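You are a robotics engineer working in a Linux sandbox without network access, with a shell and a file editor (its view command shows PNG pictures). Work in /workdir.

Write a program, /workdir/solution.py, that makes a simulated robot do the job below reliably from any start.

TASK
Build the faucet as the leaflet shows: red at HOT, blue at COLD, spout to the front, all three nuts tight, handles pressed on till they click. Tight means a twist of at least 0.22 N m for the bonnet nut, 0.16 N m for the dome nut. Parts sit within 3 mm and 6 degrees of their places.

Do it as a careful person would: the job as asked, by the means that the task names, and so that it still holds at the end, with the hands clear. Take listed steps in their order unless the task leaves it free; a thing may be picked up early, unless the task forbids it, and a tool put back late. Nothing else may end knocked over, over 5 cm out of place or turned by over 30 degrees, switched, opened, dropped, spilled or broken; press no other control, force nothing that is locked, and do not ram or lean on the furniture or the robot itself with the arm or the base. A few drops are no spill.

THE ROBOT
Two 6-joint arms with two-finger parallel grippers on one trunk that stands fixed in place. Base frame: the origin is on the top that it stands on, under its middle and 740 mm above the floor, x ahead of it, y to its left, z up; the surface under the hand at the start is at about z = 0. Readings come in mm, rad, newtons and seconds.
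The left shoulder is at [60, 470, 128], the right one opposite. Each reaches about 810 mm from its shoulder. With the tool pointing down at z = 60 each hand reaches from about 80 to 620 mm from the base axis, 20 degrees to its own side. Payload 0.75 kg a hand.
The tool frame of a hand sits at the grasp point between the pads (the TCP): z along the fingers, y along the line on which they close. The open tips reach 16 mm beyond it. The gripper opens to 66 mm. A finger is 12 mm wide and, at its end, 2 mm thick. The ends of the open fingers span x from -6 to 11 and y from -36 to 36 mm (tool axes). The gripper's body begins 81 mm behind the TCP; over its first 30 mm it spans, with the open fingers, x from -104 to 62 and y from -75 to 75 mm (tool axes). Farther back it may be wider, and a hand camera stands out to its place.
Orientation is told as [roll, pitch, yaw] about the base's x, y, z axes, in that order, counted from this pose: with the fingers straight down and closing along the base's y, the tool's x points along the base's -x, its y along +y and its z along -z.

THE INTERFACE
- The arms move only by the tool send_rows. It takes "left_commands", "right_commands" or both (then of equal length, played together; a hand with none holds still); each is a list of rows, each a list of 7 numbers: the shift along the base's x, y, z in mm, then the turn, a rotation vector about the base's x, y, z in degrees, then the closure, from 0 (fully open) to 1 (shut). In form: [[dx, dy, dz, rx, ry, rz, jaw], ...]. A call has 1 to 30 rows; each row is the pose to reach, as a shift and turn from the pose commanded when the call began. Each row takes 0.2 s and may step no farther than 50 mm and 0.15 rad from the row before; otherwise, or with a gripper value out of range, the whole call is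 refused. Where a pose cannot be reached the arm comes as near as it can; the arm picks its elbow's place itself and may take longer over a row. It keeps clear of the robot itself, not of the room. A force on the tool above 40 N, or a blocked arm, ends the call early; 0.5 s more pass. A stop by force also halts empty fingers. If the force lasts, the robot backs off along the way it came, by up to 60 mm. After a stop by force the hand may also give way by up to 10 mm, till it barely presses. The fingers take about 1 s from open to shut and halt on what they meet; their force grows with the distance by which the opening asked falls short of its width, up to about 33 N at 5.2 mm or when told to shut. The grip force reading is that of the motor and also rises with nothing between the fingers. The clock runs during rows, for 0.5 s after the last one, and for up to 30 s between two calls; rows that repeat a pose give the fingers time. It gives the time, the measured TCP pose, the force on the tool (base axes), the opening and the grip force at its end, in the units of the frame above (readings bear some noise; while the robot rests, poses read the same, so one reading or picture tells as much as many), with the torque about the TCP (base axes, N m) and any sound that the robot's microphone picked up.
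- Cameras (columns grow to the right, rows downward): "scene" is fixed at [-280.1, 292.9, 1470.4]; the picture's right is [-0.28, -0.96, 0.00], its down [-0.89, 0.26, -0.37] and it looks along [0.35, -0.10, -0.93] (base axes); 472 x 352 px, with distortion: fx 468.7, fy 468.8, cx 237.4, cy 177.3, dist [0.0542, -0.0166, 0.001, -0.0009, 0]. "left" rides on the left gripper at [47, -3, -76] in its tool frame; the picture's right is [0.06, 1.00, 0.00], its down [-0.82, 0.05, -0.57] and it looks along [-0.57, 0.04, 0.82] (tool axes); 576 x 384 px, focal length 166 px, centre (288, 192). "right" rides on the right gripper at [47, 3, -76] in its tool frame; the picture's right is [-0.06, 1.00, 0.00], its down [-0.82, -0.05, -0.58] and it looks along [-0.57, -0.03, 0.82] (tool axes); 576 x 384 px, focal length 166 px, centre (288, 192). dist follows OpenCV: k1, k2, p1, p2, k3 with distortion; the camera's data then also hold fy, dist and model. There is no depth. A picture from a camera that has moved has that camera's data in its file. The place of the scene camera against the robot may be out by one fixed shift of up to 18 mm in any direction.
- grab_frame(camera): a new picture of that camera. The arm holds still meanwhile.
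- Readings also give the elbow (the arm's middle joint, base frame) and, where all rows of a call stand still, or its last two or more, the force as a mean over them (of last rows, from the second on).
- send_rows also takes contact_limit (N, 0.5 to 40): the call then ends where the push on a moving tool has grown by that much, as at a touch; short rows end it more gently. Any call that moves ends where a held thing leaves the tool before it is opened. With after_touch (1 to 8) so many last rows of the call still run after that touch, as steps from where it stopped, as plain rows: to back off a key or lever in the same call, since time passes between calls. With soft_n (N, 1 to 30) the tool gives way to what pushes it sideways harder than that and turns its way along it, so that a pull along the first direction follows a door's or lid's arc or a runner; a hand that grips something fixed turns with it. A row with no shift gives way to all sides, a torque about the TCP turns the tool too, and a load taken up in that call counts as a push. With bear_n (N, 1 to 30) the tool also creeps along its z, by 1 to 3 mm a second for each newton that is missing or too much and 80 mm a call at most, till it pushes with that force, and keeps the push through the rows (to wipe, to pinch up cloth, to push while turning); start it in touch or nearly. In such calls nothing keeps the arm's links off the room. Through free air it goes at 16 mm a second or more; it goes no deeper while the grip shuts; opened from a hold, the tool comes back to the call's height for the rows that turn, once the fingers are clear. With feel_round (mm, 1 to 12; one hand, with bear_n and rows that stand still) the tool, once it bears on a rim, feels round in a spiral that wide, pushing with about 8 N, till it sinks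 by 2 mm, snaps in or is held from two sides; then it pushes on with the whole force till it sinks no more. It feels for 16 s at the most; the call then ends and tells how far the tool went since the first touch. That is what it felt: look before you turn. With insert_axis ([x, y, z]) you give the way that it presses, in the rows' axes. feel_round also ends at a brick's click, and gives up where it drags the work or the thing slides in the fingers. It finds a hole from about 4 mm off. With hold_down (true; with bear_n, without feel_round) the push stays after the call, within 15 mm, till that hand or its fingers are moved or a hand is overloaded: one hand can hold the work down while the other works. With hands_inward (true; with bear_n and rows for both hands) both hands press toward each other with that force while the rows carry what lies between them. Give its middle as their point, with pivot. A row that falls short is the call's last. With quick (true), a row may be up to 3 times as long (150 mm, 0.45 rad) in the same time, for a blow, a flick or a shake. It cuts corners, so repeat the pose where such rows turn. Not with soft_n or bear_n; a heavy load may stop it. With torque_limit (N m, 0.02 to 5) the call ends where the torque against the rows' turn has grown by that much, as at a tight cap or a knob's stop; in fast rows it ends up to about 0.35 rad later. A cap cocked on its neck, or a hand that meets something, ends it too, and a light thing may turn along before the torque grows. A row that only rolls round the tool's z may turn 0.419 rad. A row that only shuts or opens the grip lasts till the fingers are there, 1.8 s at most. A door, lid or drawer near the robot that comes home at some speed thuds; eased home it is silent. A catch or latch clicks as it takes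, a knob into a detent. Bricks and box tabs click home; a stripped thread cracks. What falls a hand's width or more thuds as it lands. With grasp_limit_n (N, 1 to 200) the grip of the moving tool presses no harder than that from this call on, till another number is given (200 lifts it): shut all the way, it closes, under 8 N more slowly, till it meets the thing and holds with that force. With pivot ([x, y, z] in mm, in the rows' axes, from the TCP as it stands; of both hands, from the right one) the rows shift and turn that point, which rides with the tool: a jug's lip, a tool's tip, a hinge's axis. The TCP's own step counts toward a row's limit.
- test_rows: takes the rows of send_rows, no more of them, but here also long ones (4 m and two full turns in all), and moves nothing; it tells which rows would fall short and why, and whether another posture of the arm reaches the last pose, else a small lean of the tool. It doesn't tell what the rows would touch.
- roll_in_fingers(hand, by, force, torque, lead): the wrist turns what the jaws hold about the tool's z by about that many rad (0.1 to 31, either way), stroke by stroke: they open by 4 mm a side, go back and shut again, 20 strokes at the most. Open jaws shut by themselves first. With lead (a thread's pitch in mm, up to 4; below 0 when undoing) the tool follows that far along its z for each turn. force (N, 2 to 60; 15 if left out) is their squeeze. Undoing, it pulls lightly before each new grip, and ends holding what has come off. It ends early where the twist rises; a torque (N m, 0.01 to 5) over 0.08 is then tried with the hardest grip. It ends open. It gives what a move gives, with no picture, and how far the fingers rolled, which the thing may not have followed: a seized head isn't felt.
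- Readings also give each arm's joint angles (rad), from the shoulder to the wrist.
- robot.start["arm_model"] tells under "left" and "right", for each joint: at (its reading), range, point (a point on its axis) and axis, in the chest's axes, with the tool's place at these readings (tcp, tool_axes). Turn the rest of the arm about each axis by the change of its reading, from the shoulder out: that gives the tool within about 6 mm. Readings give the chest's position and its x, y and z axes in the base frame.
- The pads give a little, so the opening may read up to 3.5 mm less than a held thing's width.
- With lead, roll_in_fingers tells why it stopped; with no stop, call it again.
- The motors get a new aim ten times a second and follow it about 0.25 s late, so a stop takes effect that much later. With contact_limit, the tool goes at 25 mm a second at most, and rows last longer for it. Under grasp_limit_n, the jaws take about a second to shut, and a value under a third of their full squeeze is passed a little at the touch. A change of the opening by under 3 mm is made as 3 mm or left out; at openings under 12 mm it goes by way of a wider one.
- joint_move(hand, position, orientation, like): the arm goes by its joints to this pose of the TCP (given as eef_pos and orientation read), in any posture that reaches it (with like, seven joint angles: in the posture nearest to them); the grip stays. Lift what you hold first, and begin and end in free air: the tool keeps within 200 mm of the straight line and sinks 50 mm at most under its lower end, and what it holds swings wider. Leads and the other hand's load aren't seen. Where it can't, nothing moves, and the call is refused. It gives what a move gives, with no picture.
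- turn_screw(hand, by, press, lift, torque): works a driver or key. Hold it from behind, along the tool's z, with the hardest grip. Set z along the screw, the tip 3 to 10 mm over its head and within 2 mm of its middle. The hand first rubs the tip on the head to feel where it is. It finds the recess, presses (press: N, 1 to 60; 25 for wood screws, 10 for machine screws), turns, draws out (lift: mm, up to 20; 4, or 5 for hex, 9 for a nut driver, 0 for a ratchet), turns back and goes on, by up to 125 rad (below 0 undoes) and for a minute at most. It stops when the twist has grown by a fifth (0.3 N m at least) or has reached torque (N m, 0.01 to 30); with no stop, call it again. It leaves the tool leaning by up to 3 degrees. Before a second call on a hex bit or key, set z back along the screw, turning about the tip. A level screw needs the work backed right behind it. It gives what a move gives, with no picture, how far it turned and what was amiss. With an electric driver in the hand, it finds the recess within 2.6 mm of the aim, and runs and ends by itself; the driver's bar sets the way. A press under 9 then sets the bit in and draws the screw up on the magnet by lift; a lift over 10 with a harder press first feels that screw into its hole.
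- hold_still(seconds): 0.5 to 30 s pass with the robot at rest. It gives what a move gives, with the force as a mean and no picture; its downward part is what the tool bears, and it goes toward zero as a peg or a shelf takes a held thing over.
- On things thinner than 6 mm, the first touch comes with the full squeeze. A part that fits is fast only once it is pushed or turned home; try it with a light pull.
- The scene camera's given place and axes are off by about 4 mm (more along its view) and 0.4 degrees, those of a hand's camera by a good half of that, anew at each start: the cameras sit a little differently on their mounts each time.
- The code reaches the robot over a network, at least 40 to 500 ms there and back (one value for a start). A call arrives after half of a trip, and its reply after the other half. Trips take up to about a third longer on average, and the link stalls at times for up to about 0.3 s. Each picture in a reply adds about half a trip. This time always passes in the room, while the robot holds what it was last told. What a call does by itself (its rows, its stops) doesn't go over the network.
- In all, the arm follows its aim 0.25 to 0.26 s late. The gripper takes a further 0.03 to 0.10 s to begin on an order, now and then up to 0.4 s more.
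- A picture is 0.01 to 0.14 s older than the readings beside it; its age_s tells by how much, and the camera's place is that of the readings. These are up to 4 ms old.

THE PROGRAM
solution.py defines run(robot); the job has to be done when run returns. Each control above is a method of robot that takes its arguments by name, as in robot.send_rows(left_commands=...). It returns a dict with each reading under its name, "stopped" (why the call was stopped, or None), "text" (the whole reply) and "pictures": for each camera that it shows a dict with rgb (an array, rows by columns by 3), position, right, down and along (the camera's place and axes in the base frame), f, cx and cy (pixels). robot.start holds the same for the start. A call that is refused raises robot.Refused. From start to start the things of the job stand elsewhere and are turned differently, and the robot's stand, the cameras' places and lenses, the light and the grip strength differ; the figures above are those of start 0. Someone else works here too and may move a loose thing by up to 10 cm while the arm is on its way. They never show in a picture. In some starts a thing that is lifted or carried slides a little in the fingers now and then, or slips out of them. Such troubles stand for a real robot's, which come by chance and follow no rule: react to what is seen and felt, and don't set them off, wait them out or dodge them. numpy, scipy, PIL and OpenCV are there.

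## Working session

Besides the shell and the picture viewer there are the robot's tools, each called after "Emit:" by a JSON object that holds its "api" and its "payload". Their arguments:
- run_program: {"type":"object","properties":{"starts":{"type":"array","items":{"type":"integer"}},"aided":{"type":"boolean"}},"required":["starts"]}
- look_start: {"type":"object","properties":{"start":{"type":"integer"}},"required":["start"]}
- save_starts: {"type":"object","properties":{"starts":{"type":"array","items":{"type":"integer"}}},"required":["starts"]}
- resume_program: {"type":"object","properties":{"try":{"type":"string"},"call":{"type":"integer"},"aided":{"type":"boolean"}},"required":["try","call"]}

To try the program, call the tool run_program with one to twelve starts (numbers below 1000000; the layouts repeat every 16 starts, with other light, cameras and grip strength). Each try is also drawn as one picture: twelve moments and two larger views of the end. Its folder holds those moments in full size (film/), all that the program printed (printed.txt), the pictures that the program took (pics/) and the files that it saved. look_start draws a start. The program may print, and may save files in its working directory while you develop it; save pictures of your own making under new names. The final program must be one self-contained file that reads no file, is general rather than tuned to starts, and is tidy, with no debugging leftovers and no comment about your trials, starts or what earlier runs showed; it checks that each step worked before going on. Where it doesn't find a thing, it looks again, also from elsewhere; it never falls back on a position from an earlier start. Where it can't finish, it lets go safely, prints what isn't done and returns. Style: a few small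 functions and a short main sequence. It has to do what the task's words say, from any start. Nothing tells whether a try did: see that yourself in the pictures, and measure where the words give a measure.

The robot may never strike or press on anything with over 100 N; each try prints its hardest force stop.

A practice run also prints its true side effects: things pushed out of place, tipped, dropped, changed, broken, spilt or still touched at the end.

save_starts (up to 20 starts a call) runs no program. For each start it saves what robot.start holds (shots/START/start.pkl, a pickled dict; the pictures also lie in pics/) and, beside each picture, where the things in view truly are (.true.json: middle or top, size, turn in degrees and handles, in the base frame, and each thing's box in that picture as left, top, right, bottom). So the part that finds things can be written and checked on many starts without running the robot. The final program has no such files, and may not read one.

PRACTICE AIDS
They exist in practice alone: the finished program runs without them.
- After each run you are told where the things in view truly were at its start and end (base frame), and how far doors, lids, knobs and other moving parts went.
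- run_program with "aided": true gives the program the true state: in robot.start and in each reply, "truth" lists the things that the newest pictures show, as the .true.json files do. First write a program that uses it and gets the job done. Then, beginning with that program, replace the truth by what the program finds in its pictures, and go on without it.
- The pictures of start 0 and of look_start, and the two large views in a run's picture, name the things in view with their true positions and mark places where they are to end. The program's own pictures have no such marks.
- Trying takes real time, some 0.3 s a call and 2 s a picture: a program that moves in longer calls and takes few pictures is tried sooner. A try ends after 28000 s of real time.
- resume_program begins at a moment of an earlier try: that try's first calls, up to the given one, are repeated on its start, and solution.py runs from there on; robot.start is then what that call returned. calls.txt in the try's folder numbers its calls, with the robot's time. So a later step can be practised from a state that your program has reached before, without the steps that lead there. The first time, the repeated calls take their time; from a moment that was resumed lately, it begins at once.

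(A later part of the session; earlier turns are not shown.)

Emit:
{"api": "run_program", "payload": {"starts": [21,9,10,11,12,13,14,15]}}

```text
start 21: the program ran to its end; ended at 73 s after 41 calls; force stops 0; side effects: none; picture: runs/009_start21/film.png
truly, at the start (base frame, mm): faucet base middle [356.0, 152.0, 63.0], turned -91.0 degrees; hot cartridge middle [184.0, 266.0, 24.0], turned 94.0 degrees; bell cover middle [173.0, 156.0, 14.0], turned 169.0 degrees; cold cartridge middle [244.0, 155.0, 24.0], turned 130.0 degrees; bell cover middle [244.0, 30.0, 14.0], turned 87.0 degrees; bearing ring middle [261.0, 405.0, 22.0], turned -80.0 degrees; swivel spout middle [346.0, 495.0, 57.0], turned -80.0 degrees; bonnet nut middle [159.0, -28.0, 8.0], turned 38.0 degrees; hot handle middle [444.0, -181.0, 13.0], turned -80.0 degrees; bonnet nut middle [257.0, -77.0, 8.0], turned -70.0 degrees; cold handle middle [338.0, -92.0, 13.0], turned -37.0 degrees; dome nut middle [539.0, -80.0, 11.0], turned -83.0 degrees; small-parts cup middle [389.0, -380.0, 50.0], turned -92.0 degrees; mesh lid middle [409.0, -473.0, 13.0], turned -87.0 degrees; slotted lid middle [409.0, -563.0, 13.0], turned -88.0 degrees; cutlery cup middle [249.0, -380.0, 50.0], turned -88.0 degrees
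truly, at the end (base frame, mm): faucet base middle [356.0, 152.0, 63.0], turned -91.0 degrees; hot cartridge middle [184.0, 266.0, 24.0], turned 94.0 degrees; bell cover middle [173.0, 156.0, 14.0], turned 169.0 degrees; cold cartridge middle [244.0, 155.0, 24.0], turned 130.0 degrees; bell cover middle [244.0, 30.0, 14.0], turned 87.0 degrees; bearing ring middle [261.0, 405.0, 22.0], turned -80.0 degrees; swivel spout middle [346.0, 495.0, 57.0], turned -80.0 degrees; bonnet nut middle [159.0, -28.0, 8.0], turned 38.0 degrees; hot handle middle [444.0, -181.0, 13.0], turned -80.0 degrees; bonnet nut middle [257.0, -77.0, 8.0], turned -70.0 degrees; cold handle middle [338.0, -92.0, 13.0], turned -37.0 degrees; dome nut middle [539.0, -80.0, 11.0], turned -83.0 degrees; small-parts cup middle [389.0, -380.0, 50.0], turned -92.0 degrees; cutlery cup middle [249.0, -380.0, 50.0], turned -88.0 degrees; faucet parts board middle [344.0, 454.0, 25.0], turned -80.0 degrees; mesh lid middle [409.0, -473.0, 13.0], turned -87.0 degrees

start 9: the program ran to its end; ended at 79 s after 41 calls; force stops 0; side effects: none; picture: runs/009_start9/film.png
truly, at the start (base frame, mm): faucet base middle [396.0, 156.0, 63.0], turned -90.0 degrees; hot cartridge middle [170.0, 259.0, 24.0], turned -16.0 degrees; bell cover middle [248.0, 126.0, 14.0], turned 74.0 degrees; cold cartridge middle [306.0, 300.0, 9.0], turned -53.0 degrees; bell cover middle [138.0, 87.0, 14.0], turned 77.0 degrees; bearing ring middle [247.0, 386.0, 22.0], turned -88.0 degrees; swivel spout middle [344.0, 464.0, 57.0], turned -88.0 degrees; bonnet nut middle [285.0, 39.0, 8.0], turned -173.0 degrees; hot handle middle [418.0, -160.0, 13.0], turned -84.0 degrees; bonnet nut middle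 [224.0, -112.0, 8.0], turned 22.0 degrees; cold handle middle [335.0, -90.0, 13.0], turned -12.0 degrees; dome nut middle [588.0, -73.0, 11.0], turned -105.0 degrees; small-parts cup middle [389.0, -380.0, 50.0], turned -92.0 degrees; mesh lid middle [409.0, -473.0, 13.0], turned -87.0 degrees; slotted lid middle [409.0, -563.0, 13.0], turned -88.0 degrees; cutlery cup middle [249.0, -380.0, 50.0], turned -88.0 degrees
truly, at the end (base frame, mm): faucet base middle [396.0, 156.0, 63.0], turned -90.0 degrees; hot cartridge middle [170.0, 259.0, 24.0], turned -16.0 degrees; bell cover middle [248.0, 126.0, 14.0], turned 74.0 degrees; cold cartridge middle [306.0, 300.0, 9.0], turned -53.0 degrees; bell cover middle [138.0, 87.0, 14.0], turned 77.0 degrees; bearing ring middle [247.0, 386.0, 22.0], turned -88.0 degrees; swivel spout middle [344.0, 464.0, 57.0], turned -88.0 degrees; bonnet nut middle [285.0, 39.0, 8.0], turned -173.0 degrees; hot handle middle [418.0, -160.0, 13.0], turned -84.0 degrees; bonnet nut middle [224.0, -112.0, 8.0], turned 22.0 degrees; cold handle middle [335.0, -90.0, 13.0], turned -12.0 degrees; dome nut middle [588.0, -73.0, 11.0], turned -105.0 degrees; small-parts cup middle [389.0, -380.0, 50.0], turned -92.0 degrees; cutlery cup middle [249.0, -380.0, 50.0], turned -88.0 degrees; faucet parts board middle [336.0, 424.0, 25.0], turned -88.0 degrees; mesh lid middle [409.0, -473.0, 13.0], turned -87.0 degrees

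start 10: the program ran to its end; ended at 94 s after 41 calls; force stops 0; side effects: none; picture: runs/009_start10/film.png
truly, at the start (base frame, mm): faucet base middle [219.0, 152.0, 63.0], turned 175.0 degrees; hot cartridge middle [419.0, 295.0, 24.0], turned -171.0 degrees; bell cover middle [283.0, -84.0, 14.0], turned -75.0 degrees; cold cartridge middle [499.0, 59.0, 24.0], turned -115.0 degrees; bell cover middle [582.0, -118.0, 14.0], turned -102.0 degrees; bearing ring middle [266.0, 423.0, 22.0], turned -86.0 degrees; swivel spout middle [360.0, 504.0, 57.0], turned -86.0 degrees; bonnet nut middle [194.0, -73.0, 8.0], turned 103.0 degrees; hot handle middle [300.0, -187.0, 13.0], turned -93.0 degrees; bonnet nut middle [128.0, -70.0, 8.0], turned -82.0 degrees; cold handle middle [385.0, -64.0, 13.0], turned -30.0 degrees; dome nut middle [465.0, -107.0, 11.0], turned -92.0 degrees; small-parts cup middle [389.0, -380.0, 50.0], turned -92.0 degrees; mesh lid middle [409.0, -473.0, 13.0], turned -87.0 degrees; slotted lid middle [409.0, -563.0, 13.0], turned -88.0 degrees; cutlery cup middle [249.0, -380.0, 50.0], turned -88.0 degrees
truly, at the end (base frame, mm): faucet base middle [219.0, 152.0, 63.0], turned 175.0 degrees; hot cartridge middle [419.0, 295.0, 24.0], turned -171.0 degrees; bell cover middle [283.0, -84.0, 14.0], turned -75.0 degrees; cold cartridge middle [499.0, 59.0, 24.0], turned -115.0 degrees; bell cover middle [582.0, -118.0, 14.0], turned -102.0 degrees; bearing ring middle [266.0, 423.0, 22.0], turned -86.0 degrees; swivel spout middle [360.0, 504.0, 57.0], turned -86.0 degrees; bonnet nut middle [194.0, -73.0, 8.0], turned 103.0 degrees; hot handle middle [300.0, -187.0, 13.0], turned -93.0 degrees; bonnet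 nut middle [128.0, -70.0, 8.0], turned -82.0 degrees; cold handle middle [385.0, -64.0, 13.0], turned -30.0 degrees; dome nut middle [465.0, -107.0, 11.0], turned -92.0 degrees; small-parts cup middle [389.0, -380.0, 50.0], turned -92.0 degrees; cutlery cup middle [249.0, -380.0, 50.0], turned -88.0 degrees; faucet parts board middle [354.0, 464.0, 25.0], turned -86.0 degrees; mesh lid middle [409.0, -473.0, 13.0], turned -87.0 degrees

start 11: the program ran to its end; ended at 88 s after 41 calls; force stops 0; side effects: none; picture: runs/009_start11/film.png
truly, at the start (base frame, mm): faucet base middle [382.0, 212.0, 63.0], turned -91.0 degrees; hot cartridge middle [470.0, 190.0, 24.0], turned -101.0 degrees; bell cover middle [254.0, 55.0, 14.0], turned 88.0 degrees; cold cartridge middle [216.0, 297.0, 24.0], turned -44.0 degrees; bell cover middle [145.0, 239.0, 14.0], turned 90.0 degrees; bearing ring middle [243.0, 449.0, 22.0], turned -98.0 degrees; swivel spout middle [352.0, 510.0, 57.0], turned -98.0 degrees; bonnet nut middle [138.0, 42.0, 8.0], turned -115.0 degrees; hot handle middle [351.0, -130.0, 13.0], turned -79.0 degrees; bonnet nut middle [185.0, -90.0, 8.0], turned -77.0 degrees; cold handle middle [393.0, -21.0, 13.0], turned -26.0 degrees; dome nut middle [477.0, -101.0, 11.0], turned -82.0 degrees; slotted lid middle [409.0, -513.0, 13.0], turned -88.0 degrees; mesh lid middle [409.0, -423.0, 13.0], turned -87.0 degrees; small-parts cup middle [389.0, -330.0, 50.0], turned -92.0 degrees; carrier frame middle [259.0, -550.0, 18.0], turned -90.0 degrees
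truly, at the end (base frame, mm): faucet base middle [382.0, 212.0, 63.0], turned -91.0 degrees; hot cartridge middle [470.0, 190.0, 24.0], turned -101.0 degrees; bell cover middle [254.0, 55.0, 14.0], turned 88.0 degrees; cold cartridge middle [216.0, 297.0, 24.0], turned -44.0 degrees; bell cover middle [145.0, 239.0, 14.0], turned 90.0 degrees; bearing ring middle [243.0, 449.0, 22.0], turned -98.0 degrees; swivel spout middle [352.0, 510.0, 57.0], turned -98.0 degrees; bonnet nut middle [138.0, 42.0, 8.0], turned -115.0 degrees; hot handle middle [351.0, -130.0, 13.0], turned -79.0 degrees; bonnet nut middle [185.0, -90.0, 8.0], turned -77.0 degrees; cold handle middle [393.0, -21.0, 13.0], turned -26.0 degrees; dome nut middle [477.0, -101.0, 11.0], turned -82.0 degrees; small-parts cup middle [389.0, -330.0, 50.0], turned -92.0 degrees; faucet parts board middle [337.0, 472.0, 25.0], turned -98.0 degrees; mesh lid middle [409.0, -423.0, 13.0], turned -87.0 degrees; cutlery cup middle [249.0, -330.0, 50.0], turned -88.0 degrees

start 12: the program ran to its end; ended at 72 s after 41 calls; force stops 0; side effects: none; picture: runs/009_start12/film.png
truly, at the start (base frame, mm): faucet base middle [355.0, 169.0, 63.0], turned -91.0 degrees; hot cartridge middle [263.0, 300.0, 24.0], turned 140.0 degrees; bell cover middle [479.0, 3.0, 14.0], turned -60.0 degrees; cold cartridge middle [205.0, 190.0, 24.0], turned 106.0 degrees; bell cover middle [184.0, 61.0, 14.0], turned -105.0 degrees; bearing ring middle [234.0, 408.0, 22.0], turned -97.0 degrees; swivel spout middle [341.0, 470.0, 57.0], turned -97.0 degrees; bonnet nut middle [174.0, -103.0, 8.0], turned 0.0 degrees; hot handle middle [375.0, -192.0, 13.0], turned -74.0 degrees; bonnet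 nut middle [295.0, -152.0, 8.0], turned -116.0 degrees; cold handle middle [318.0, -56.0, 13.0], turned 138.0 degrees; dome nut middle [525.0, -111.0, 11.0], turned -91.0 degrees; small-parts cup middle [389.0, -380.0, 50.0], turned -92.0 degrees; mesh lid middle [409.0, -473.0, 13.0], turned -87.0 degrees; slotted lid middle [409.0, -563.0, 13.0], turned -88.0 degrees; cutlery cup middle [249.0, -380.0, 50.0], turned -88.0 degrees
truly, at the end (base frame, mm): faucet base middle [355.0, 169.0, 63.0], turned -91.0 degrees; hot cartridge middle [263.0, 300.0, 24.0], turned 140.0 degrees; bell cover middle [479.0, 3.0, 14.0], turned -60.0 degrees; cold cartridge middle [205.0, 190.0, 24.0], turned 106.0 degrees; bell cover middle [184.0, 61.0, 14.0], turned -105.0 degrees; bearing ring middle [234.0, 408.0, 22.0], turned -97.0 degrees; swivel spout middle [341.0, 470.0, 57.0], turned -97.0 degrees; bonnet nut middle [174.0, -103.0, 8.0], turned 0.0 degrees; hot handle middle [375.0, -192.0, 13.0], turned -74.0 degrees; bonnet nut middle [295.0, -152.0, 8.0], turned -116.0 degrees; cold handle middle [318.0, -56.0, 13.0], turned 138.0 degrees; dome nut middle [525.0, -111.0, 11.0], turned -91.0 degrees; small-parts cup middle [389.0, -380.0, 50.0], turned -92.0 degrees; cutlery cup middle [249.0, -380.0, 50.0], turned -88.0 degrees; faucet parts board middle [327.0, 432.0, 25.0], turned -97.0 degrees; mesh lid middle [409.0, -473.0, 13.0], turned -87.0 degrees

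start 13: the program ran to its end; ended at 78 s after 41 calls; force stops 0; side effects: none; picture: runs/009_start13/film.png
truly, at the start (base frame, mm): faucet base middle [367.0, 176.0, 63.0], turned -91.0 degrees; hot cartridge middle [266.0, 157.0, 24.0], turned -101.0 degrees; bell cover middle [121.0, 3.0, 14.0], turned -2.0 degrees; cold cartridge middle [185.0, 165.0, 24.0], turned 99.0 degrees; bell cover middle [479.0, -5.0, 14.0], turned 93.0 degrees; bearing ring middle [246.0, 406.0, 22.0], turned -93.0 degrees; swivel spout middle [349.0, 476.0, 57.0], turned -93.0 degrees; bonnet nut middle [191.0, -5.0, 8.0], turned -84.0 degrees; hot handle middle [376.0, -173.0, 13.0], turned -66.0 degrees; bonnet nut middle [85.0, -102.0, 8.0], turned -97.0 degrees; cold handle middle [338.0, -70.0, 13.0], turned -41.0 degrees; dome nut middle [473.0, -148.0, 11.0], turned -102.0 degrees; small-parts cup middle [389.0, -380.0, 50.0], turned -92.0 degrees; mesh lid middle [409.0, -473.0, 13.0], turned -87.0 degrees; slotted lid middle [409.0, -563.0, 13.0], turned -88.0 degrees; cutlery cup middle [249.0, -380.0, 50.0], turned -88.0 degrees
truly, at the end (base frame, mm): faucet base middle [367.0, 176.0, 63.0], turned -91.0 degrees; hot cartridge middle [266.0, 157.0, 24.0], turned -101.0 degrees; bell cover middle [121.0, 3.0, 14.0], turned -2.0 degrees; cold cartridge middle [185.0, 165.0, 24.0], turned 99.0 degrees; bell cover middle [479.0, -5.0, 14.0], turned 93.0 degrees; bearing ring middle [246.0, 406.0, 22.0], turned -93.0 degrees; swivel spout middle [349.0, 476.0, 57.0], turned -93.0 degrees; bonnet nut middle [191.0, -5.0, 8.0], turned -84.0 degrees; hot handle middle [376.0, -173.0, 13.0], turned -66.0 degrees; bonnet nut middle [85.0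, -102.0, 8.0], turned -97.0 degrees; cold handle middle [338.0, -70.0, 13.0], turned -41.0 degrees; dome nut middle [473.0, -148.0, 11.0], turned -102.0 degrees; small-parts cup middle [389.0, -380.0, 50.0], turned -92.0 degrees; cutlery cup middle [249.0, -380.0, 50.0], turned -88.0 degrees; faucet parts board middle [338.0, 437.0, 25.0], turned -93.0 degrees; mesh lid middle [409.0, -473.0, 13.0], turned -87.0 degrees

start 14: the program ran to its end; ended at 75 s after 41 calls; force stops 0; side effects: none; picture: runs/009_start14/film.png
truly, at the start (base frame, mm): faucet base middle [274.0, 179.0, 63.0], turned 97.0 degrees; hot cartridge middle [403.0, 135.0, 24.0], turned 82.0 degrees; bell cover middle [503.0, -188.0, 14.0], turned 121.0 degrees; cold cartridge middle [491.0, 420.0, 16.0], turned -82.0 degrees; bell cover middle [406.0, 53.0, 14.0], turned -23.0 degrees; bearing ring middle [236.0, 405.0, 22.0], turned -86.0 degrees; swivel spout middle [330.0, 486.0, 57.0], turned -86.0 degrees; bonnet nut middle [233.0, -94.0, 8.0], turned -68.0 degrees; hot handle middle [360.0, -178.0, 13.0], turned -74.0 degrees; bonnet nut middle [220.0, -206.0, 8.0], turned 40.0 degrees; cold handle middle [362.0, -61.0, 13.0], turned -9.0 degrees; dome nut middle [501.0, -77.0, 11.0], turned -88.0 degrees; small-parts cup middle [389.0, -380.0, 50.0], turned -92.0 degrees; mesh lid middle [409.0, -473.0, 13.0], turned -87.0 degrees; slotted lid middle [409.0, -563.0, 13.0], turned -88.0 degrees; cutlery cup middle [249.0, -380.0, 50.0], turned -88.0 degrees
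truly, at the end (base frame, mm): faucet base middle [274.0, 179.0, 63.0], turned 97.0 degrees; hot cartridge middle [403.0, 135.0, 24.0], turned 82.0 degrees; bell cover middle [503.0, -188.0, 14.0], turned 121.0 degrees; cold cartridge middle [491.0, 420.0, 16.0], turned -82.0 degrees; bell cover middle [406.0, 53.0, 14.0], turned -23.0 degrees; bearing ring middle [236.0, 405.0, 22.0], turned -86.0 degrees; swivel spout middle [330.0, 486.0, 57.0], turned -86.0 degrees; bonnet nut middle [233.0, -94.0, 8.0], turned -68.0 degrees; hot handle middle [360.0, -178.0, 13.0], turned -74.0 degrees; bonnet nut middle [220.0, -206.0, 8.0], turned 40.0 degrees; cold handle middle [362.0, -61.0, 13.0], turned -9.0 degrees; dome nut middle [501.0, -77.0, 11.0], turned -88.0 degrees; small-parts cup middle [389.0, -380.0, 50.0], turned -92.0 degrees; cutlery cup middle [249.0, -380.0, 50.0], turned -88.0 degrees; faucet parts board middle [323.0, 445.0, 25.0], turned -86.0 degrees; mesh lid middle [409.0, -473.0, 13.0], turned -87.0 degrees

start 15: the program ran to its end; ended at 75 s after 41 calls; force stops 0; side effects: none; picture: runs/009_start15/film.png
truly, at the start (base frame, mm): faucet base middle [222.0, 56.0, 63.0], turned -179.0 degrees; hot cartridge middle [348.0, 210.0, 24.0], turned 17.0 degrees; bell cover middle [431.0, 147.0, 14.0], turned -153.0 degrees; cold cartridge middle [210.0, 485.0, 36.0], turned -12.0 degrees; bell cover middle [79.0, -88.0, 14.0], turned -142.0 degrees; bearing ring middle [254.0, 390.0, 22.0], turned -90.0 degrees; swivel spout middle [326.0, 580.0, 16.0], turned -161.0 degrees; bonnet nut middle [237.0, -48.0, 8.0], turned 165.0 degrees; hot handle middle [458.0, -185.0, 13.0], turned -75.0 degrees; bonnet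 nut middle [243.0, -196.0, 8.0], turned -97.0 degrees; cold handle middle [370.0, -66.0, 13.0], turned -45.0 degrees; dome nut middle [550.0, -135.0, 11.0], turned -61.0 degrees; small-parts cup middle [389.0, -380.0, 50.0], turned -92.0 degrees; mesh lid middle [409.0, -473.0, 13.0], turned -87.0 degrees; slotted lid middle [409.0, -563.0, 13.0], turned -88.0 degrees; cutlery cup middle [249.0, -380.0, 50.0], turned -88.0 degrees
truly, at the end (base frame, mm): faucet base middle [222.0, 56.0, 63.0], turned -179.0 degrees; hot cartridge middle [348.0, 210.0, 24.0], turned 17.0 degrees; bell cover middle [431.0, 147.0, 14.0], turned -153.0 degrees; cold cartridge middle [210.0, 485.0, 36.0], turned -12.0 degrees; bell cover middle [79.0, -88.0, 14.0], turned -142.0 degrees; bearing ring middle [254.0, 390.0, 22.0], turned -90.0 degrees; swivel spout middle [326.0, 580.0, 16.0], turned -161.0 degrees; bonnet nut middle [237.0, -48.0, 8.0], turned 165.0 degrees; hot handle middle [458.0, -185.0, 13.0], turned -75.0 degrees; bonnet nut middle [243.0, -196.0, 8.0], turned -97.0 degrees; cold handle middle [370.0, -66.0, 13.0], turned -45.0 degrees; dome nut middle [550.0, -135.0, 11.0], turned -61.0 degrees; small-parts cup middle [389.0, -380.0, 50.0], turned -92.0 degrees; cutlery cup middle [249.0, -380.0, 50.0], turned -88.0 degrees; faucet parts board middle [344.0, 425.0, 25.0], turned -90.0 degrees; mesh lid middle [409.0, -473.0, 13.0], turned -87.0 degrees
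```

```bash
cd /workdir; ls; wc -l src/*.py *.py
```

```text
ba.py
ba9.pkl
build.sh
dev.py
exp.py
fit9.pkl
fitk.py
kin.py
lib.py
m1.py
off.py
pics
rec.py
runs
sfm.py
sfm5.pkl
sfm5.txt
sfm9.pkl
shots
solution.py
src
start0
tools.py
v
  107 src/a_geometry.py
  125 src/b_arm.py
   54 src/c0_view.py
  141 src/c1_shapes.py
   51 src/c2_models.py
   74 src/c3_calib.py
   25 src/d_tour.py
   35 ba.py
   54 dev.py
   10 exp.py
   44 fitk.py
   31 kin.py
  577 lib.py
   15 m1.py
   36 off.py
   15 rec.py
   62 sfm.py
  602 solution.py
   29 tools.py
 2087 total
```

```bash
cd /workdir; cat src/a_geometry.py src/b_arm.py
```

```text
"""Builds the kitchen faucet of the leaflet with two arms and their hand cameras.

Lengths are in mm, angles in rad, poses are 4 x 4 matrices in the robot's base frame.
"""
import itertools
from dataclasses import dataclass, field

import cv2
import numpy as np
from scipy.optimize import least_squares
from scipy.spatial.transform import Rotation

UP = np.array([0.0, 0.0, 1.0])
DOWN = np.diag([-1.0, 1.0, -1.0])


class Trouble(Exception):
    """A step did not work as planned."""


# ---------------------------------------------------------------- geometry

def frame(at=(0, 0, 0), axes=None):
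    pose = np.eye(4)
    pose[:3, 3] = at
    if axes is not None:
        pose[:3, :3] = axes
    return pose


def turn(vector):
    return cv2.Rodrigues(np.array(vector, float))[0]


def turn_vector(axes):
    return Rotation.from_matrix(axes).as_rotvec()


def turn_y(angle):
    c, s = np.cos(angle), np.sin(angle)
    return np.array([[c, 0, s], [0, 1, 0], [-s, 0, c]])


def turn_z(angle):
    c, s = np.cos(angle), np.sin(angle)
    return np.array([[c, -s, 0], [s, c, 0], [0, 0, 1]])


def apply(pose, points):
    return np.asarray(points, float) @ pose[:3, :3].T + pose[:3, 3]


def shifted(pose, by):
    return frame(by) @ pose


def unit(v):
    return v / np.maximum(np.linalg.norm(v, axis=-1, keepdims=True), 1e-9)


def wrap(angle, period=2 * np.pi):
    return (angle + period / 2) % period - period / 2


def heading(v):
    return np.arctan2(v[1], v[0])


def hand_pose(at, roll, pitch, yaw):
    """Tool pose from angles in degrees, counted from fingers straight down."""
    return frame(at, Rotation.from_euler("xyz", [roll, pitch, yaw], degrees=True).as_matrix() @ DOWN)


# -------------------------------------------------------------- kinematics

SHOULDERS = {"left": np.array([60.0, 470.0, 128.0]), "right": np.array([60.0, -470.0, 128.0])}
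UPPER_ARM = np.array([59.55, 0.0, 300.0])
FOREARM, HAND_LENGTH = 300.0, 199.75
JOINT_LOW = np.array([-2.9, -1.7, 0.3, -2.9, 0.2, -2.93])
JOINT_HIGH = np.array([2.9, 1.17, 3.02, 2.9, 2.12, 2.93])


def forward(side, q):
    axes = turn_z(q[0]) @ turn_y(q[1])
    elbow = SHOULDERS[side] + axes @ UPPER_ARM
    axes = axes @ turn_y(q[2])
    wrist = elbow + FOREARM * axes[:, 2]
    axes = axes @ turn_z(q[3]) @ turn_y(q[4]) @ turn_z(q[5])
    return frame(wrist + HAND_LENGTH * axes[:, 2], axes)


def inverse(side, pose):
    """Joint angles for a tool pose, elbow up; a pose out of reach gives the stretched arm."""
    wrist = pose[:3, 3] - HAND_LENGTH * pose[:3, 2] - SHOULDERS[side]
    upper, bend = np.linalg.norm(UPPER_ARM), np.arctan2(UPPER_ARM[0], UPPER_ARM[2])
    span = min(np.linalg.norm(wrist), upper + FOREARM - 1e-6)
    inner = np.arccos((upper ** 2 + span ** 2 - FOREARM ** 2) / (2 * upper * span))
    knee = np.arccos((upper ** 2 + FOREARM ** 2 - span ** 2) / (2 * upper * FOREARM))
    q = [heading(wrist), np.arctan2(np.hypot(*wrist[:2]), wrist[2]) - inner - bend, np.pi - knee + bend]
    rest = (turn_z(q[0]) @ turn_y(q[1] + q[2])).T @ pose[:3, :3]
    return np.array(q + [heading(rest[:, 2]), np.arccos(np.clip(rest[2, 2], -1, 1)), np.arctan2(rest[2, 1], -rest[2, 0])])


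def within_limits(q):
    return bool(np.all(q > JOINT_LOW) and np.all(q < JOINT_HIGH))


# --------------------------------------------------------------------- arm

OPEN = 66.0
FRICTION = np.array([3.3, 11.0, 5.5, 3.0, 3.0, 3.5]) * 1e-3
LEVERS = np.array([450.0, 450.0, 350.0, 200.0, 200.0, 60.0])


class Arm:
    """One arm, moved in true poses: it allows for its joints' zero errors, sag and friction."""

    def __init__(self, robot, side):
        self.robot, self.side, self.reply = robot, side, robot.start
        self.errors = np.zeros(12)
        self.command = self.read_pose()
        self.mount = np.linalg.inv(self.command) @ camera_frame(robot.start["pictures"][side])
        self.aim = inverse(side, self.command)
        self.slack, self.trim = np.zeros(6), np.zeros(6)
        self.closure = 0.0

    def reading(self, name):
        return self.reply[f"{self.side}_{name}"]

    def read_pose(self):
        return hand_pose(self.reading("eef_pos"), *np.degrees(self.reading("orientation")))

    def true_mount(self):
        return frame(self.errors[6:9]) @ self.mount @ frame(axes=turn(self.errors[9:]))

    @property
    def gap(self):
        return self.reading("finger_gap")

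    @property
    def joints(self):
        return inverse(self.side, self.read_pose()) + self.errors[:6]

    @property
    def pose(self):
        return forward(self.side, self.joints)

    def look(self):
        return View(self, self.robot.grab_frame(camera=self.side)["pictures"][self.side])

    def send(self, poses, **options):
        """Plays commanded poses as rows. Returns why the robot stopped, or None."""
        rows = [[*(pose[:3, 3] - self.command[:3, 3]), *np.degrees(turn_vector(pose[:3, :3] @ self.command[:3, :3].T)),
                 self.closure] for pose in poses]
        self.reply = self.robot.send_rows(**{f"{self.side}_commands": rows}, **options)
        self.command = poses[-1]
        if self.reply["stopped"]:
            self.resume_from_here()
        return self.reply["stopped"]

    def resume_from_here(self):
        self.command = self.read_pose()
        self.aim = inverse(self.side, self.command)
        self.slack, self.trim = np.zeros(6), np.zeros(6)

    def follow(self, path, rest=1, **options):
        """Runs through true joint vectors, one a row, leading each joint by its friction."""
        poses = []
        for q in path:
            aim = q - self.errors[:6]
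            self.slack = np.clip(self.slack + (aim - self.aim) / 0.0012, -1, 1)
            self.aim = aim
            poses.append(forward(self.side, aim + self.trim + self.slack * FRICTION))
        poses += poses[-1:] * rest
        while poses:
            count = 1
            while count < min(30, len(poses)) and angle_between(poses[count], self.command) < 2.8:
                count += 1
            stop = self.send(poses[:count], **options)
            if stop:
                return stop
            poses = poses[count:]
        return None

    @property
    def planned(self):
        return self.aim + self.errors[:6]

    def swing(self, q, **options):
        """Goes to a posture by turning all joints evenly."""
        return self.follow(joint_path(self.side, self.planned, q), **options)

    def slide(self, pose, step=25.0, **options):
        """Goes to a pose along a straight line."""
        return self.follow(straight_path(self.side, forward(self.side, self.planned), pose, step), **options)

    def settle(self, tolerance=0.6, rounds=5):
        """Nudges the joints until the tool rests where it was sent."""
        for _ in range(rounds):
            miss = self.planned - self.joints
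            goal, pose = forward(self.side, self.planned), self.pose
            if np.linalg.norm(goal[:3, 3] - pose[:3, 3]) < tolerance and angle_between(goal, pose) < 0.012 * tolerance:
                break
            wrong = np.abs(miss) * LEVERS > 0.4 * tolerance
            slack = np.where(wrong, np.sign(miss), self.slack)
            self.trim += np.where(wrong, 0.8 * miss, 0) - 0.3 * (slack - self.slack) * FRICTION
            self.slack = slack
            self.follow([self.planned])

    def set_gap(self, gap, **options):
        self.closure = float(np.clip(1 - gap / OPEN, 0, 1))
        self.send([self.command] * 2, **options)


def angle_between(a, b):
    return np.linalg.norm(turn_vector(a[:3, :3] @ b[:3, :3].T))


def joint_path(side, start, end):
    """Postures from start to end, close enough together to be rows."""
    poses = [forward(side, q) for q in np.linspace(start, end, 9)]
    need = max(max(np.linalg.norm(a[:3, 3] - b[:3, 3]) / 32, angle_between(a, b) / 0.1) for a, b in zip(poses, poses[1:]))
    return list(np.linspace(start, end, int(8 * need) + 2)[1:])


def straight_path(side, start, end, step):
    shift, spin = end[:3, 3] - start[:3, 3], turn_vector(end[:3, :3] @ start[:3, :3].T)
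    count = int(max(np.linalg.norm(shift) / step, np.linalg.norm(spin) / 0.1)) + 1
    return [inverse(side, frame(start[:3, 3] + t * shift, turn(t * spin) @ start[:3, :3]))
            for t in np.arange(1, count + 1) / count]
```

```bash
cd /workdir; cat src/c0_view.py src/c1_shapes.py src/c2_models.py
```

```text
# ---------------------------------------------------------------- pictures

# Corners of one finger: tool x, distance outward from its pad, tool z.
FINGER = np.array([(-4, -0.3, 16.3), (8.3, -0.3, 16.3), (8.3, 2, 16.3), (-29, 4, -45), (26, 4, -38), (26, 24, -38),
                   (28, 24, -48), (-20, 5, -68), (22, 45, -68), (-20, 45, -68)])


class View:
    """A hand camera's picture, with the camera's place corrected by its arm's calibration."""

    def __init__(self, arm, picture):
        self.arm, self.rgb, self.gap = arm, picture["rgb"], arm.gap
        self.focal = picture["f"]
        self.centre = np.array([picture["cx"], picture["cy"]]) - 0.5
        self.joints = inverse(arm.side, camera_frame(picture) @ np.linalg.inv(arm.mount))
        self.locate()

    def locate(self):
        self.tool = forward(self.arm.side, self.joints + self.arm.errors[:6])
        self.camera = self.tool @ self.arm.true_mount()
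        self.eye = self.camera[:3, 3]

    def project(self, points):
        local = (np.asarray(points) - self.eye) @ self.camera[:3, :3]
        return self.centre + self.focal * local[..., :2] / np.maximum(local[..., 2:], 1e-3)

    def local_rays(self, pixels):
        flat = (np.asarray(pixels, float) - self.centre) / self.focal
        return unit(np.concatenate([flat, np.ones_like(flat[..., :1])], axis=-1))

    def sample(self, image, points):
        return read_pixels(image, self.project(points))

    def clear_of_fingers(self, margin):
        mask = np.ones(self.rgb.shape[:2], np.uint8)
        for sign in (-1, 1):
            corners = self.project(apply(self.tool, (FINGER + [0, self.gap / 2, 0]) * [1, sign, 1]))
            cv2.fillConvexPoly(mask, cv2.convexHull(np.round(corners).astype(np.int32)), 0)
        mask[-25:] = 0
        return cv2.erode(mask, np.ones((2 * margin + 1,) * 2), borderValue=0)


def camera_frame(picture):
    axes = np.array([picture["right"], picture["down"], picture["along"]]).T
    return frame(picture["position"], Rotation.from_matrix(axes).as_matrix())


def read_pixels(image, pixels):
    flat = np.clip(pixels, -9, 9999).astype(np.float32).reshape(-1, 2)
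    padded = np.resize(flat, (len(flat) // 512 + 1, 512, 2))
    values = cv2.remap(image, padded, None, cv2.INTER_LINEAR).reshape(-1, *image.shape[2:])
    return values[:len(flat)].reshape(*pixels.shape[:-1], *image.shape[2:])


# ------------------------------------------------------------------ shapes

RED, BLUE, BRASS, GREY, WOOD, OTHER = range(6)


class Lathe:
    """A solid of revolution. The profile lists (radius, height, paint of the next face) anticlockwise."""

    def __init__(self, profile, pose=None):
        self.pose = np.eye(4) if pose is None else pose
        self.back = np.linalg.inv(self.pose)
        self.corners = np.array([p[:2] for p in profile], float)
        self.paints = np.array([p[2] for p in profile])
        self.sides = np.roll(self.corners, -1, axis=0) - self.corners
        self.normals = unit(self.sides[:, ::-1] * [1, -1])
        self.real = self.corners[:, 0] + self.corners[:, 0] + self.sides[:, 0] > 0
        self.low = self.corners[:, 1].min() - 8
        self.field = self.distance_field()

    def distance_field(self):
        width, height = (4 * (self.corners.max(0) - [0, self.low] + 8)).astype(int)
        solid = np.zeros((height, width), np.uint8)
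        cv2.fillPoly(solid, [np.round(4 * (self.corners - [0, self.low])).astype(np.int32)], 1)
        inside, outside = (cv2.distanceTransform(m, cv2.DIST_L2, cv2.DIST_MASK_PRECISE) for m in (solid, 1 - solid))
        return (outside - np.maximum(inside - 1, 0)) / 4

    def distance(self, points):
        p = apply(self.back, points)
        r, z = 4 * np.hypot(p[..., 0], p[..., 1]), 4 * (p[..., 2] - self.low)
        row, column = np.clip(z, 0, len(self.field) - 1), np.minimum(r, self.field.shape[1] - 1)
        return self.field[(row + 0.5).astype(int), (column + 0.5).astype(int)] + np.hypot(r - column, z - row) / 4

    def edges(self, eye, step):
        """Points and directions of the rims and outlines that show from the eye."""
        eye = apply(self.back, eye)
        points, directions = [], []
        for k, (r, z) in enumerate(self.corners):
            before, after = self.normals[k - 1], self.normals[k]
            if r > 0:
                out = circle(max(int(6.3 * r / step), 8))
                sight = np.column_stack([out @ eye - r, np.full(len(out), eye[2] - z)])
                sharp = before @ after < 0.75 or self.paints[k - 1] != self.paints[k]
                keep = ((sight @ before > 0) != (sight @ after > 0)) | (sharp & (sight @ after > 0))
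                points.append(r * out[keep] + z * UP)
                directions.append(np.cross(UP, out[keep]))
            cosine = (after[0] * r - after[1] * (eye[2] - z)) / max(after[0] * np.hypot(*eye[:2]), 1e-6)
            if self.real[k] and after[0] > 0.05 and abs(cosine) < 1:
                along = self.corners[k] + np.outer(midpoints(np.linalg.norm(self.sides[k]), step), self.sides[k])
                for sign in (-1, 1):
                    out = turn_z(heading(eye) + sign * np.arccos(cosine))[:, 0]
                    points.append(along @ [out, UP])
                    directions.append(np.tile(unit(self.sides[k] @ [out, UP]), (len(along), 1)))
        return apply(self.pose, np.concatenate(points)), np.concatenate(directions) @ self.pose[:3, :3].T

    def skin(self, step):
        """Points spread over the surface, with their normals and paints."""
        rows = []
        for corner, side, normal, paint in zip(*(a[self.real] for a in (self.corners, self.sides, self.normals, self.paints))):
            for r, z in corner + np.outer(midpoints(np.linalg.norm(side), step), side):
                out = circle(max(int(6.3 * r / step), 3))
                rows.append(np.column_stack([r * out + z * UP, normal[0] * out + normal[1] * UP, np.full(len(out), paint)]))
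        rows = np.concatenate(rows)
        return apply(self.pose, rows[:, :3]), rows[:, 3:6] @ self.pose[:3, :3].T, rows[:, 6].astype(int)


class Slab:
    """An upright block, with its ends rounded by the given radius."""

    def __init__(self, centre, size, paint=OTHER, radius=0.0):
        self.centre, self.half, self.paint, self.radius = np.array(centre, float), np.array(size) / 2, paint, radius

    def distance(self, points):
        d = np.abs(points - self.centre) - self.half + [self.radius, self.radius, 0]
        flat = np.linalg.norm(np.maximum(d[..., :2], 0), axis=-1) + np.minimum(d[..., :2].max(-1), 0) - self.radius
        return np.hypot(np.maximum(flat, 0), np.maximum(d[..., 2], 0)) + np.minimum(np.maximum(flat, d[..., 2]), 0)

    def outline(self, step):
        points, normals = [], []
        for k in range(4):
            axes = turn_z(k * np.pi / 2)
            a, b = np.abs(self.half @ axes)[:2] - self.radius
            for t in midpoints(2 * b, step) if b else []:
                points.append(axes @ [a + self.radius, b * (2 * t - 1), 0])
                normals.append(axes[:, 0])
            for t in midpoints(1.57 * self.radius, step) if self.radius else []:
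                normals.append(axes @ turn_z(t * np.pi / 2)[:, 0])
                points.append(axes @ [a, b, 0] + self.radius * normals[-1])
        return np.array(points) + self.centre, np.array(normals)

    def edges(self, eye, step):
        points, normals = self.outline(3 * step)
        lift = self.half[2] * UP
        return np.concatenate([points + lift, points - lift]), np.tile(np.cross(UP, normals), (2, 1))

    def skin(self, step):
        x, y = np.meshgrid(*((2 * midpoints(2 * h, 3 * step) - 1) * h for h in self.half[:2]))
        top = self.centre + np.column_stack([x.ravel(), y.ravel(), np.full(x.size, self.half[2])])
        top = top[self.distance(top) < 0.1]
        return top, np.tile(UP, (len(top), 1)), np.full(len(top), self.paint)


class Shape:
    """Solids joined into one rigid thing."""

    def __init__(self, *solids):
        self.solids = solids
        points, normals, paints = (np.concatenate(a) for a in zip(*(solid.skin(2.5) for solid in solids)))
        outer = self.distance(points + 0.6 * normals) > 0.2
        self.points, self.normals, self.paints = points[outer], normals[outer], paints[outer]
        self.middle = (points.min(0) + points.max(0)) / 2
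        self.size = np.linalg.norm(points - self.middle, axis=1).max()

    def distance(self, points):
        return np.min([solid.distance(points) for solid in self.solids], axis=0)

    def edges(self, eye, step):
        return (np.concatenate(a) for a in zip(*(solid.edges(eye, step) for solid in self.solids)))


def circle(count):
    angles = (np.arange(count) + 0.5) * 2 * np.pi / count
    return np.column_stack([np.cos(angles), np.sin(angles), np.zeros(count)])


def midpoints(length, step):
    count = max(round(length / step), 1)
    return (np.arange(count) + 0.5) / count


def rod(start, end, radius, paint):
    start, end = np.array(start, float), np.array(end, float)
    length = np.linalg.norm(end - start)
    profile = [(0, 0, paint), (radius, 0, paint), (radius, length, paint), (0, length, paint)]
    return Lathe(profile, frame(start, swivel(UP, end - start)))


def swivel(a, b):
    """The shortest turn from one direction to another."""
    return Rotation.align_vectors([b], [a])[0].as_matrix()


# ------------------------------------------------- the things of the job

SEAT_SPACING = 101.6


def cartridge_shape(paint):
    return Shape(Lathe([(0, 0, paint), (7.5, 0, paint), (8.5, 1, paint), (8.5, 17, BRASS), (11, 17, BRASS), (11, 19, BRASS),
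                        (8, 19, paint), (8, 32, paint), (7, 33, paint), (3.8, 33, BRASS), (3.8, 48, BRASS), (3, 49, BRASS),
                        (0, 49, BRASS)]))


def handle_shape(paint):
    hub = Lathe([(4, 0, paint), (11, 0, paint), (11, 25, paint), (10.3, 26, paint), (9.3, 26, GREY), (0, 26, OTHER),
                 (0, 14, OTHER), (4, 14, OTHER)])
    spoke = [(0, 9, paint), (3.6, 9, paint), (3.6, 21, paint), (5, 24, paint), (5, 26.5, paint), (3.5, 29, paint), (0, 30, paint)]
    return Shape(hub, *(Lathe(spoke, frame(20 * UP, turn_z(k * np.pi / 2) @ turn_y(np.pi / 2))) for k in range(4)))


def base_shape():
    seat = [(0, 55, BRASS), (12, 55, BRASS), (12, 64, BRASS), (13.3, 65, BRASS), (13.3, 73.5, BRASS), (12, 75, BRASS),
            (9.5, 75, BRASS), (9.3, 58, BRASS), (0, 58, BRASS)]
    post = [(0, 55, GREY), (21.5, 55, GREY), (21.5, 66, GREY), (12, 66, BRASS), (12, 113, BRASS), (10.5, 115, BRASS),
            (8, 115, BRASS), (8, 124.5, BRASS), (6.5, 126, BRASS), (0, 126, BRASS)]
    return Shape(Slab((0, 0, 20), (300, 110, 40), WOOD), Slab((0, 0, 47.5), (262, 58, 15), GREY, 29), Lathe(post),
                 *(Lathe(seat, frame((x, 0, 0))) for x in (-SEAT_SPACING, SEAT_SPACING)),
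                 *(rod((x, -42, 39), (x, -42, 40.3), 6.8, paint) for x, paint in ((-124.7, RED), (124.7, BLUE))))


def spout_shape():
    hub = Lathe([(12.3, 0, OTHER), (19.5, 0, OTHER), (19.5, 42, OTHER), (18.7, 43, GREY), (12.3, 43, OTHER)])
    bends = [(15, 0, 20), (50, 0, 24), (176, 0, 75), (186, 0, 73), (190, 0, 64), (190, 0, 46)]
    return Shape(hub, *(rod(a, b, 9, GREY) for a, b in zip(bends, bends[1:])), rod((190, 0, 38), (190, 0, 48), 11, OTHER))


SHAPES = {
    "base": base_shape(),
    "hot cartridge": cartridge_shape(RED),
    "cold cartridge": cartridge_shape(BLUE),
    "bonnet nut": Shape(Lathe([(13.5, 0, BRASS), (16.6, 0, BRASS), (16.6, 15, BRASS), (16, 16, BRASS), (8.5, 16, OTHER),
                               (8.5, 13, OTHER), (13.5, 13, OTHER)])),
    "bell cover": Shape(Lathe([(23, 0, OTHER), (25.5, 0, OTHER), (25.5, 2.5, OTHER), (23, 8, OTHER), (21, 20, OTHER),
                               (18.5, 28, GREY), (8.5, 28, OTHER), (8.5, 26, OTHER), (18, 25, OTHER)])),
    "bearing ring": Shape(Lathe([(12.4, 0, GREY), (19.5, 0, GREY), (19.5, 4, GREY), (12.4, 4, GREY)])),
    "spout": spout_shape(),
    "dome nut": Shape(Lathe([(8, 0, OTHER), (18.7, 0, OTHER), (18.7, 14, GREY), (17, 18, GREY), (11, 21, GREY),
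                             (0, 22, OTHER), (0, 13, OTHER), (8, 13, OTHER)])),
    "hot handle": handle_shape(RED),
    "cold handle": handle_shape(BLUE),
}
```

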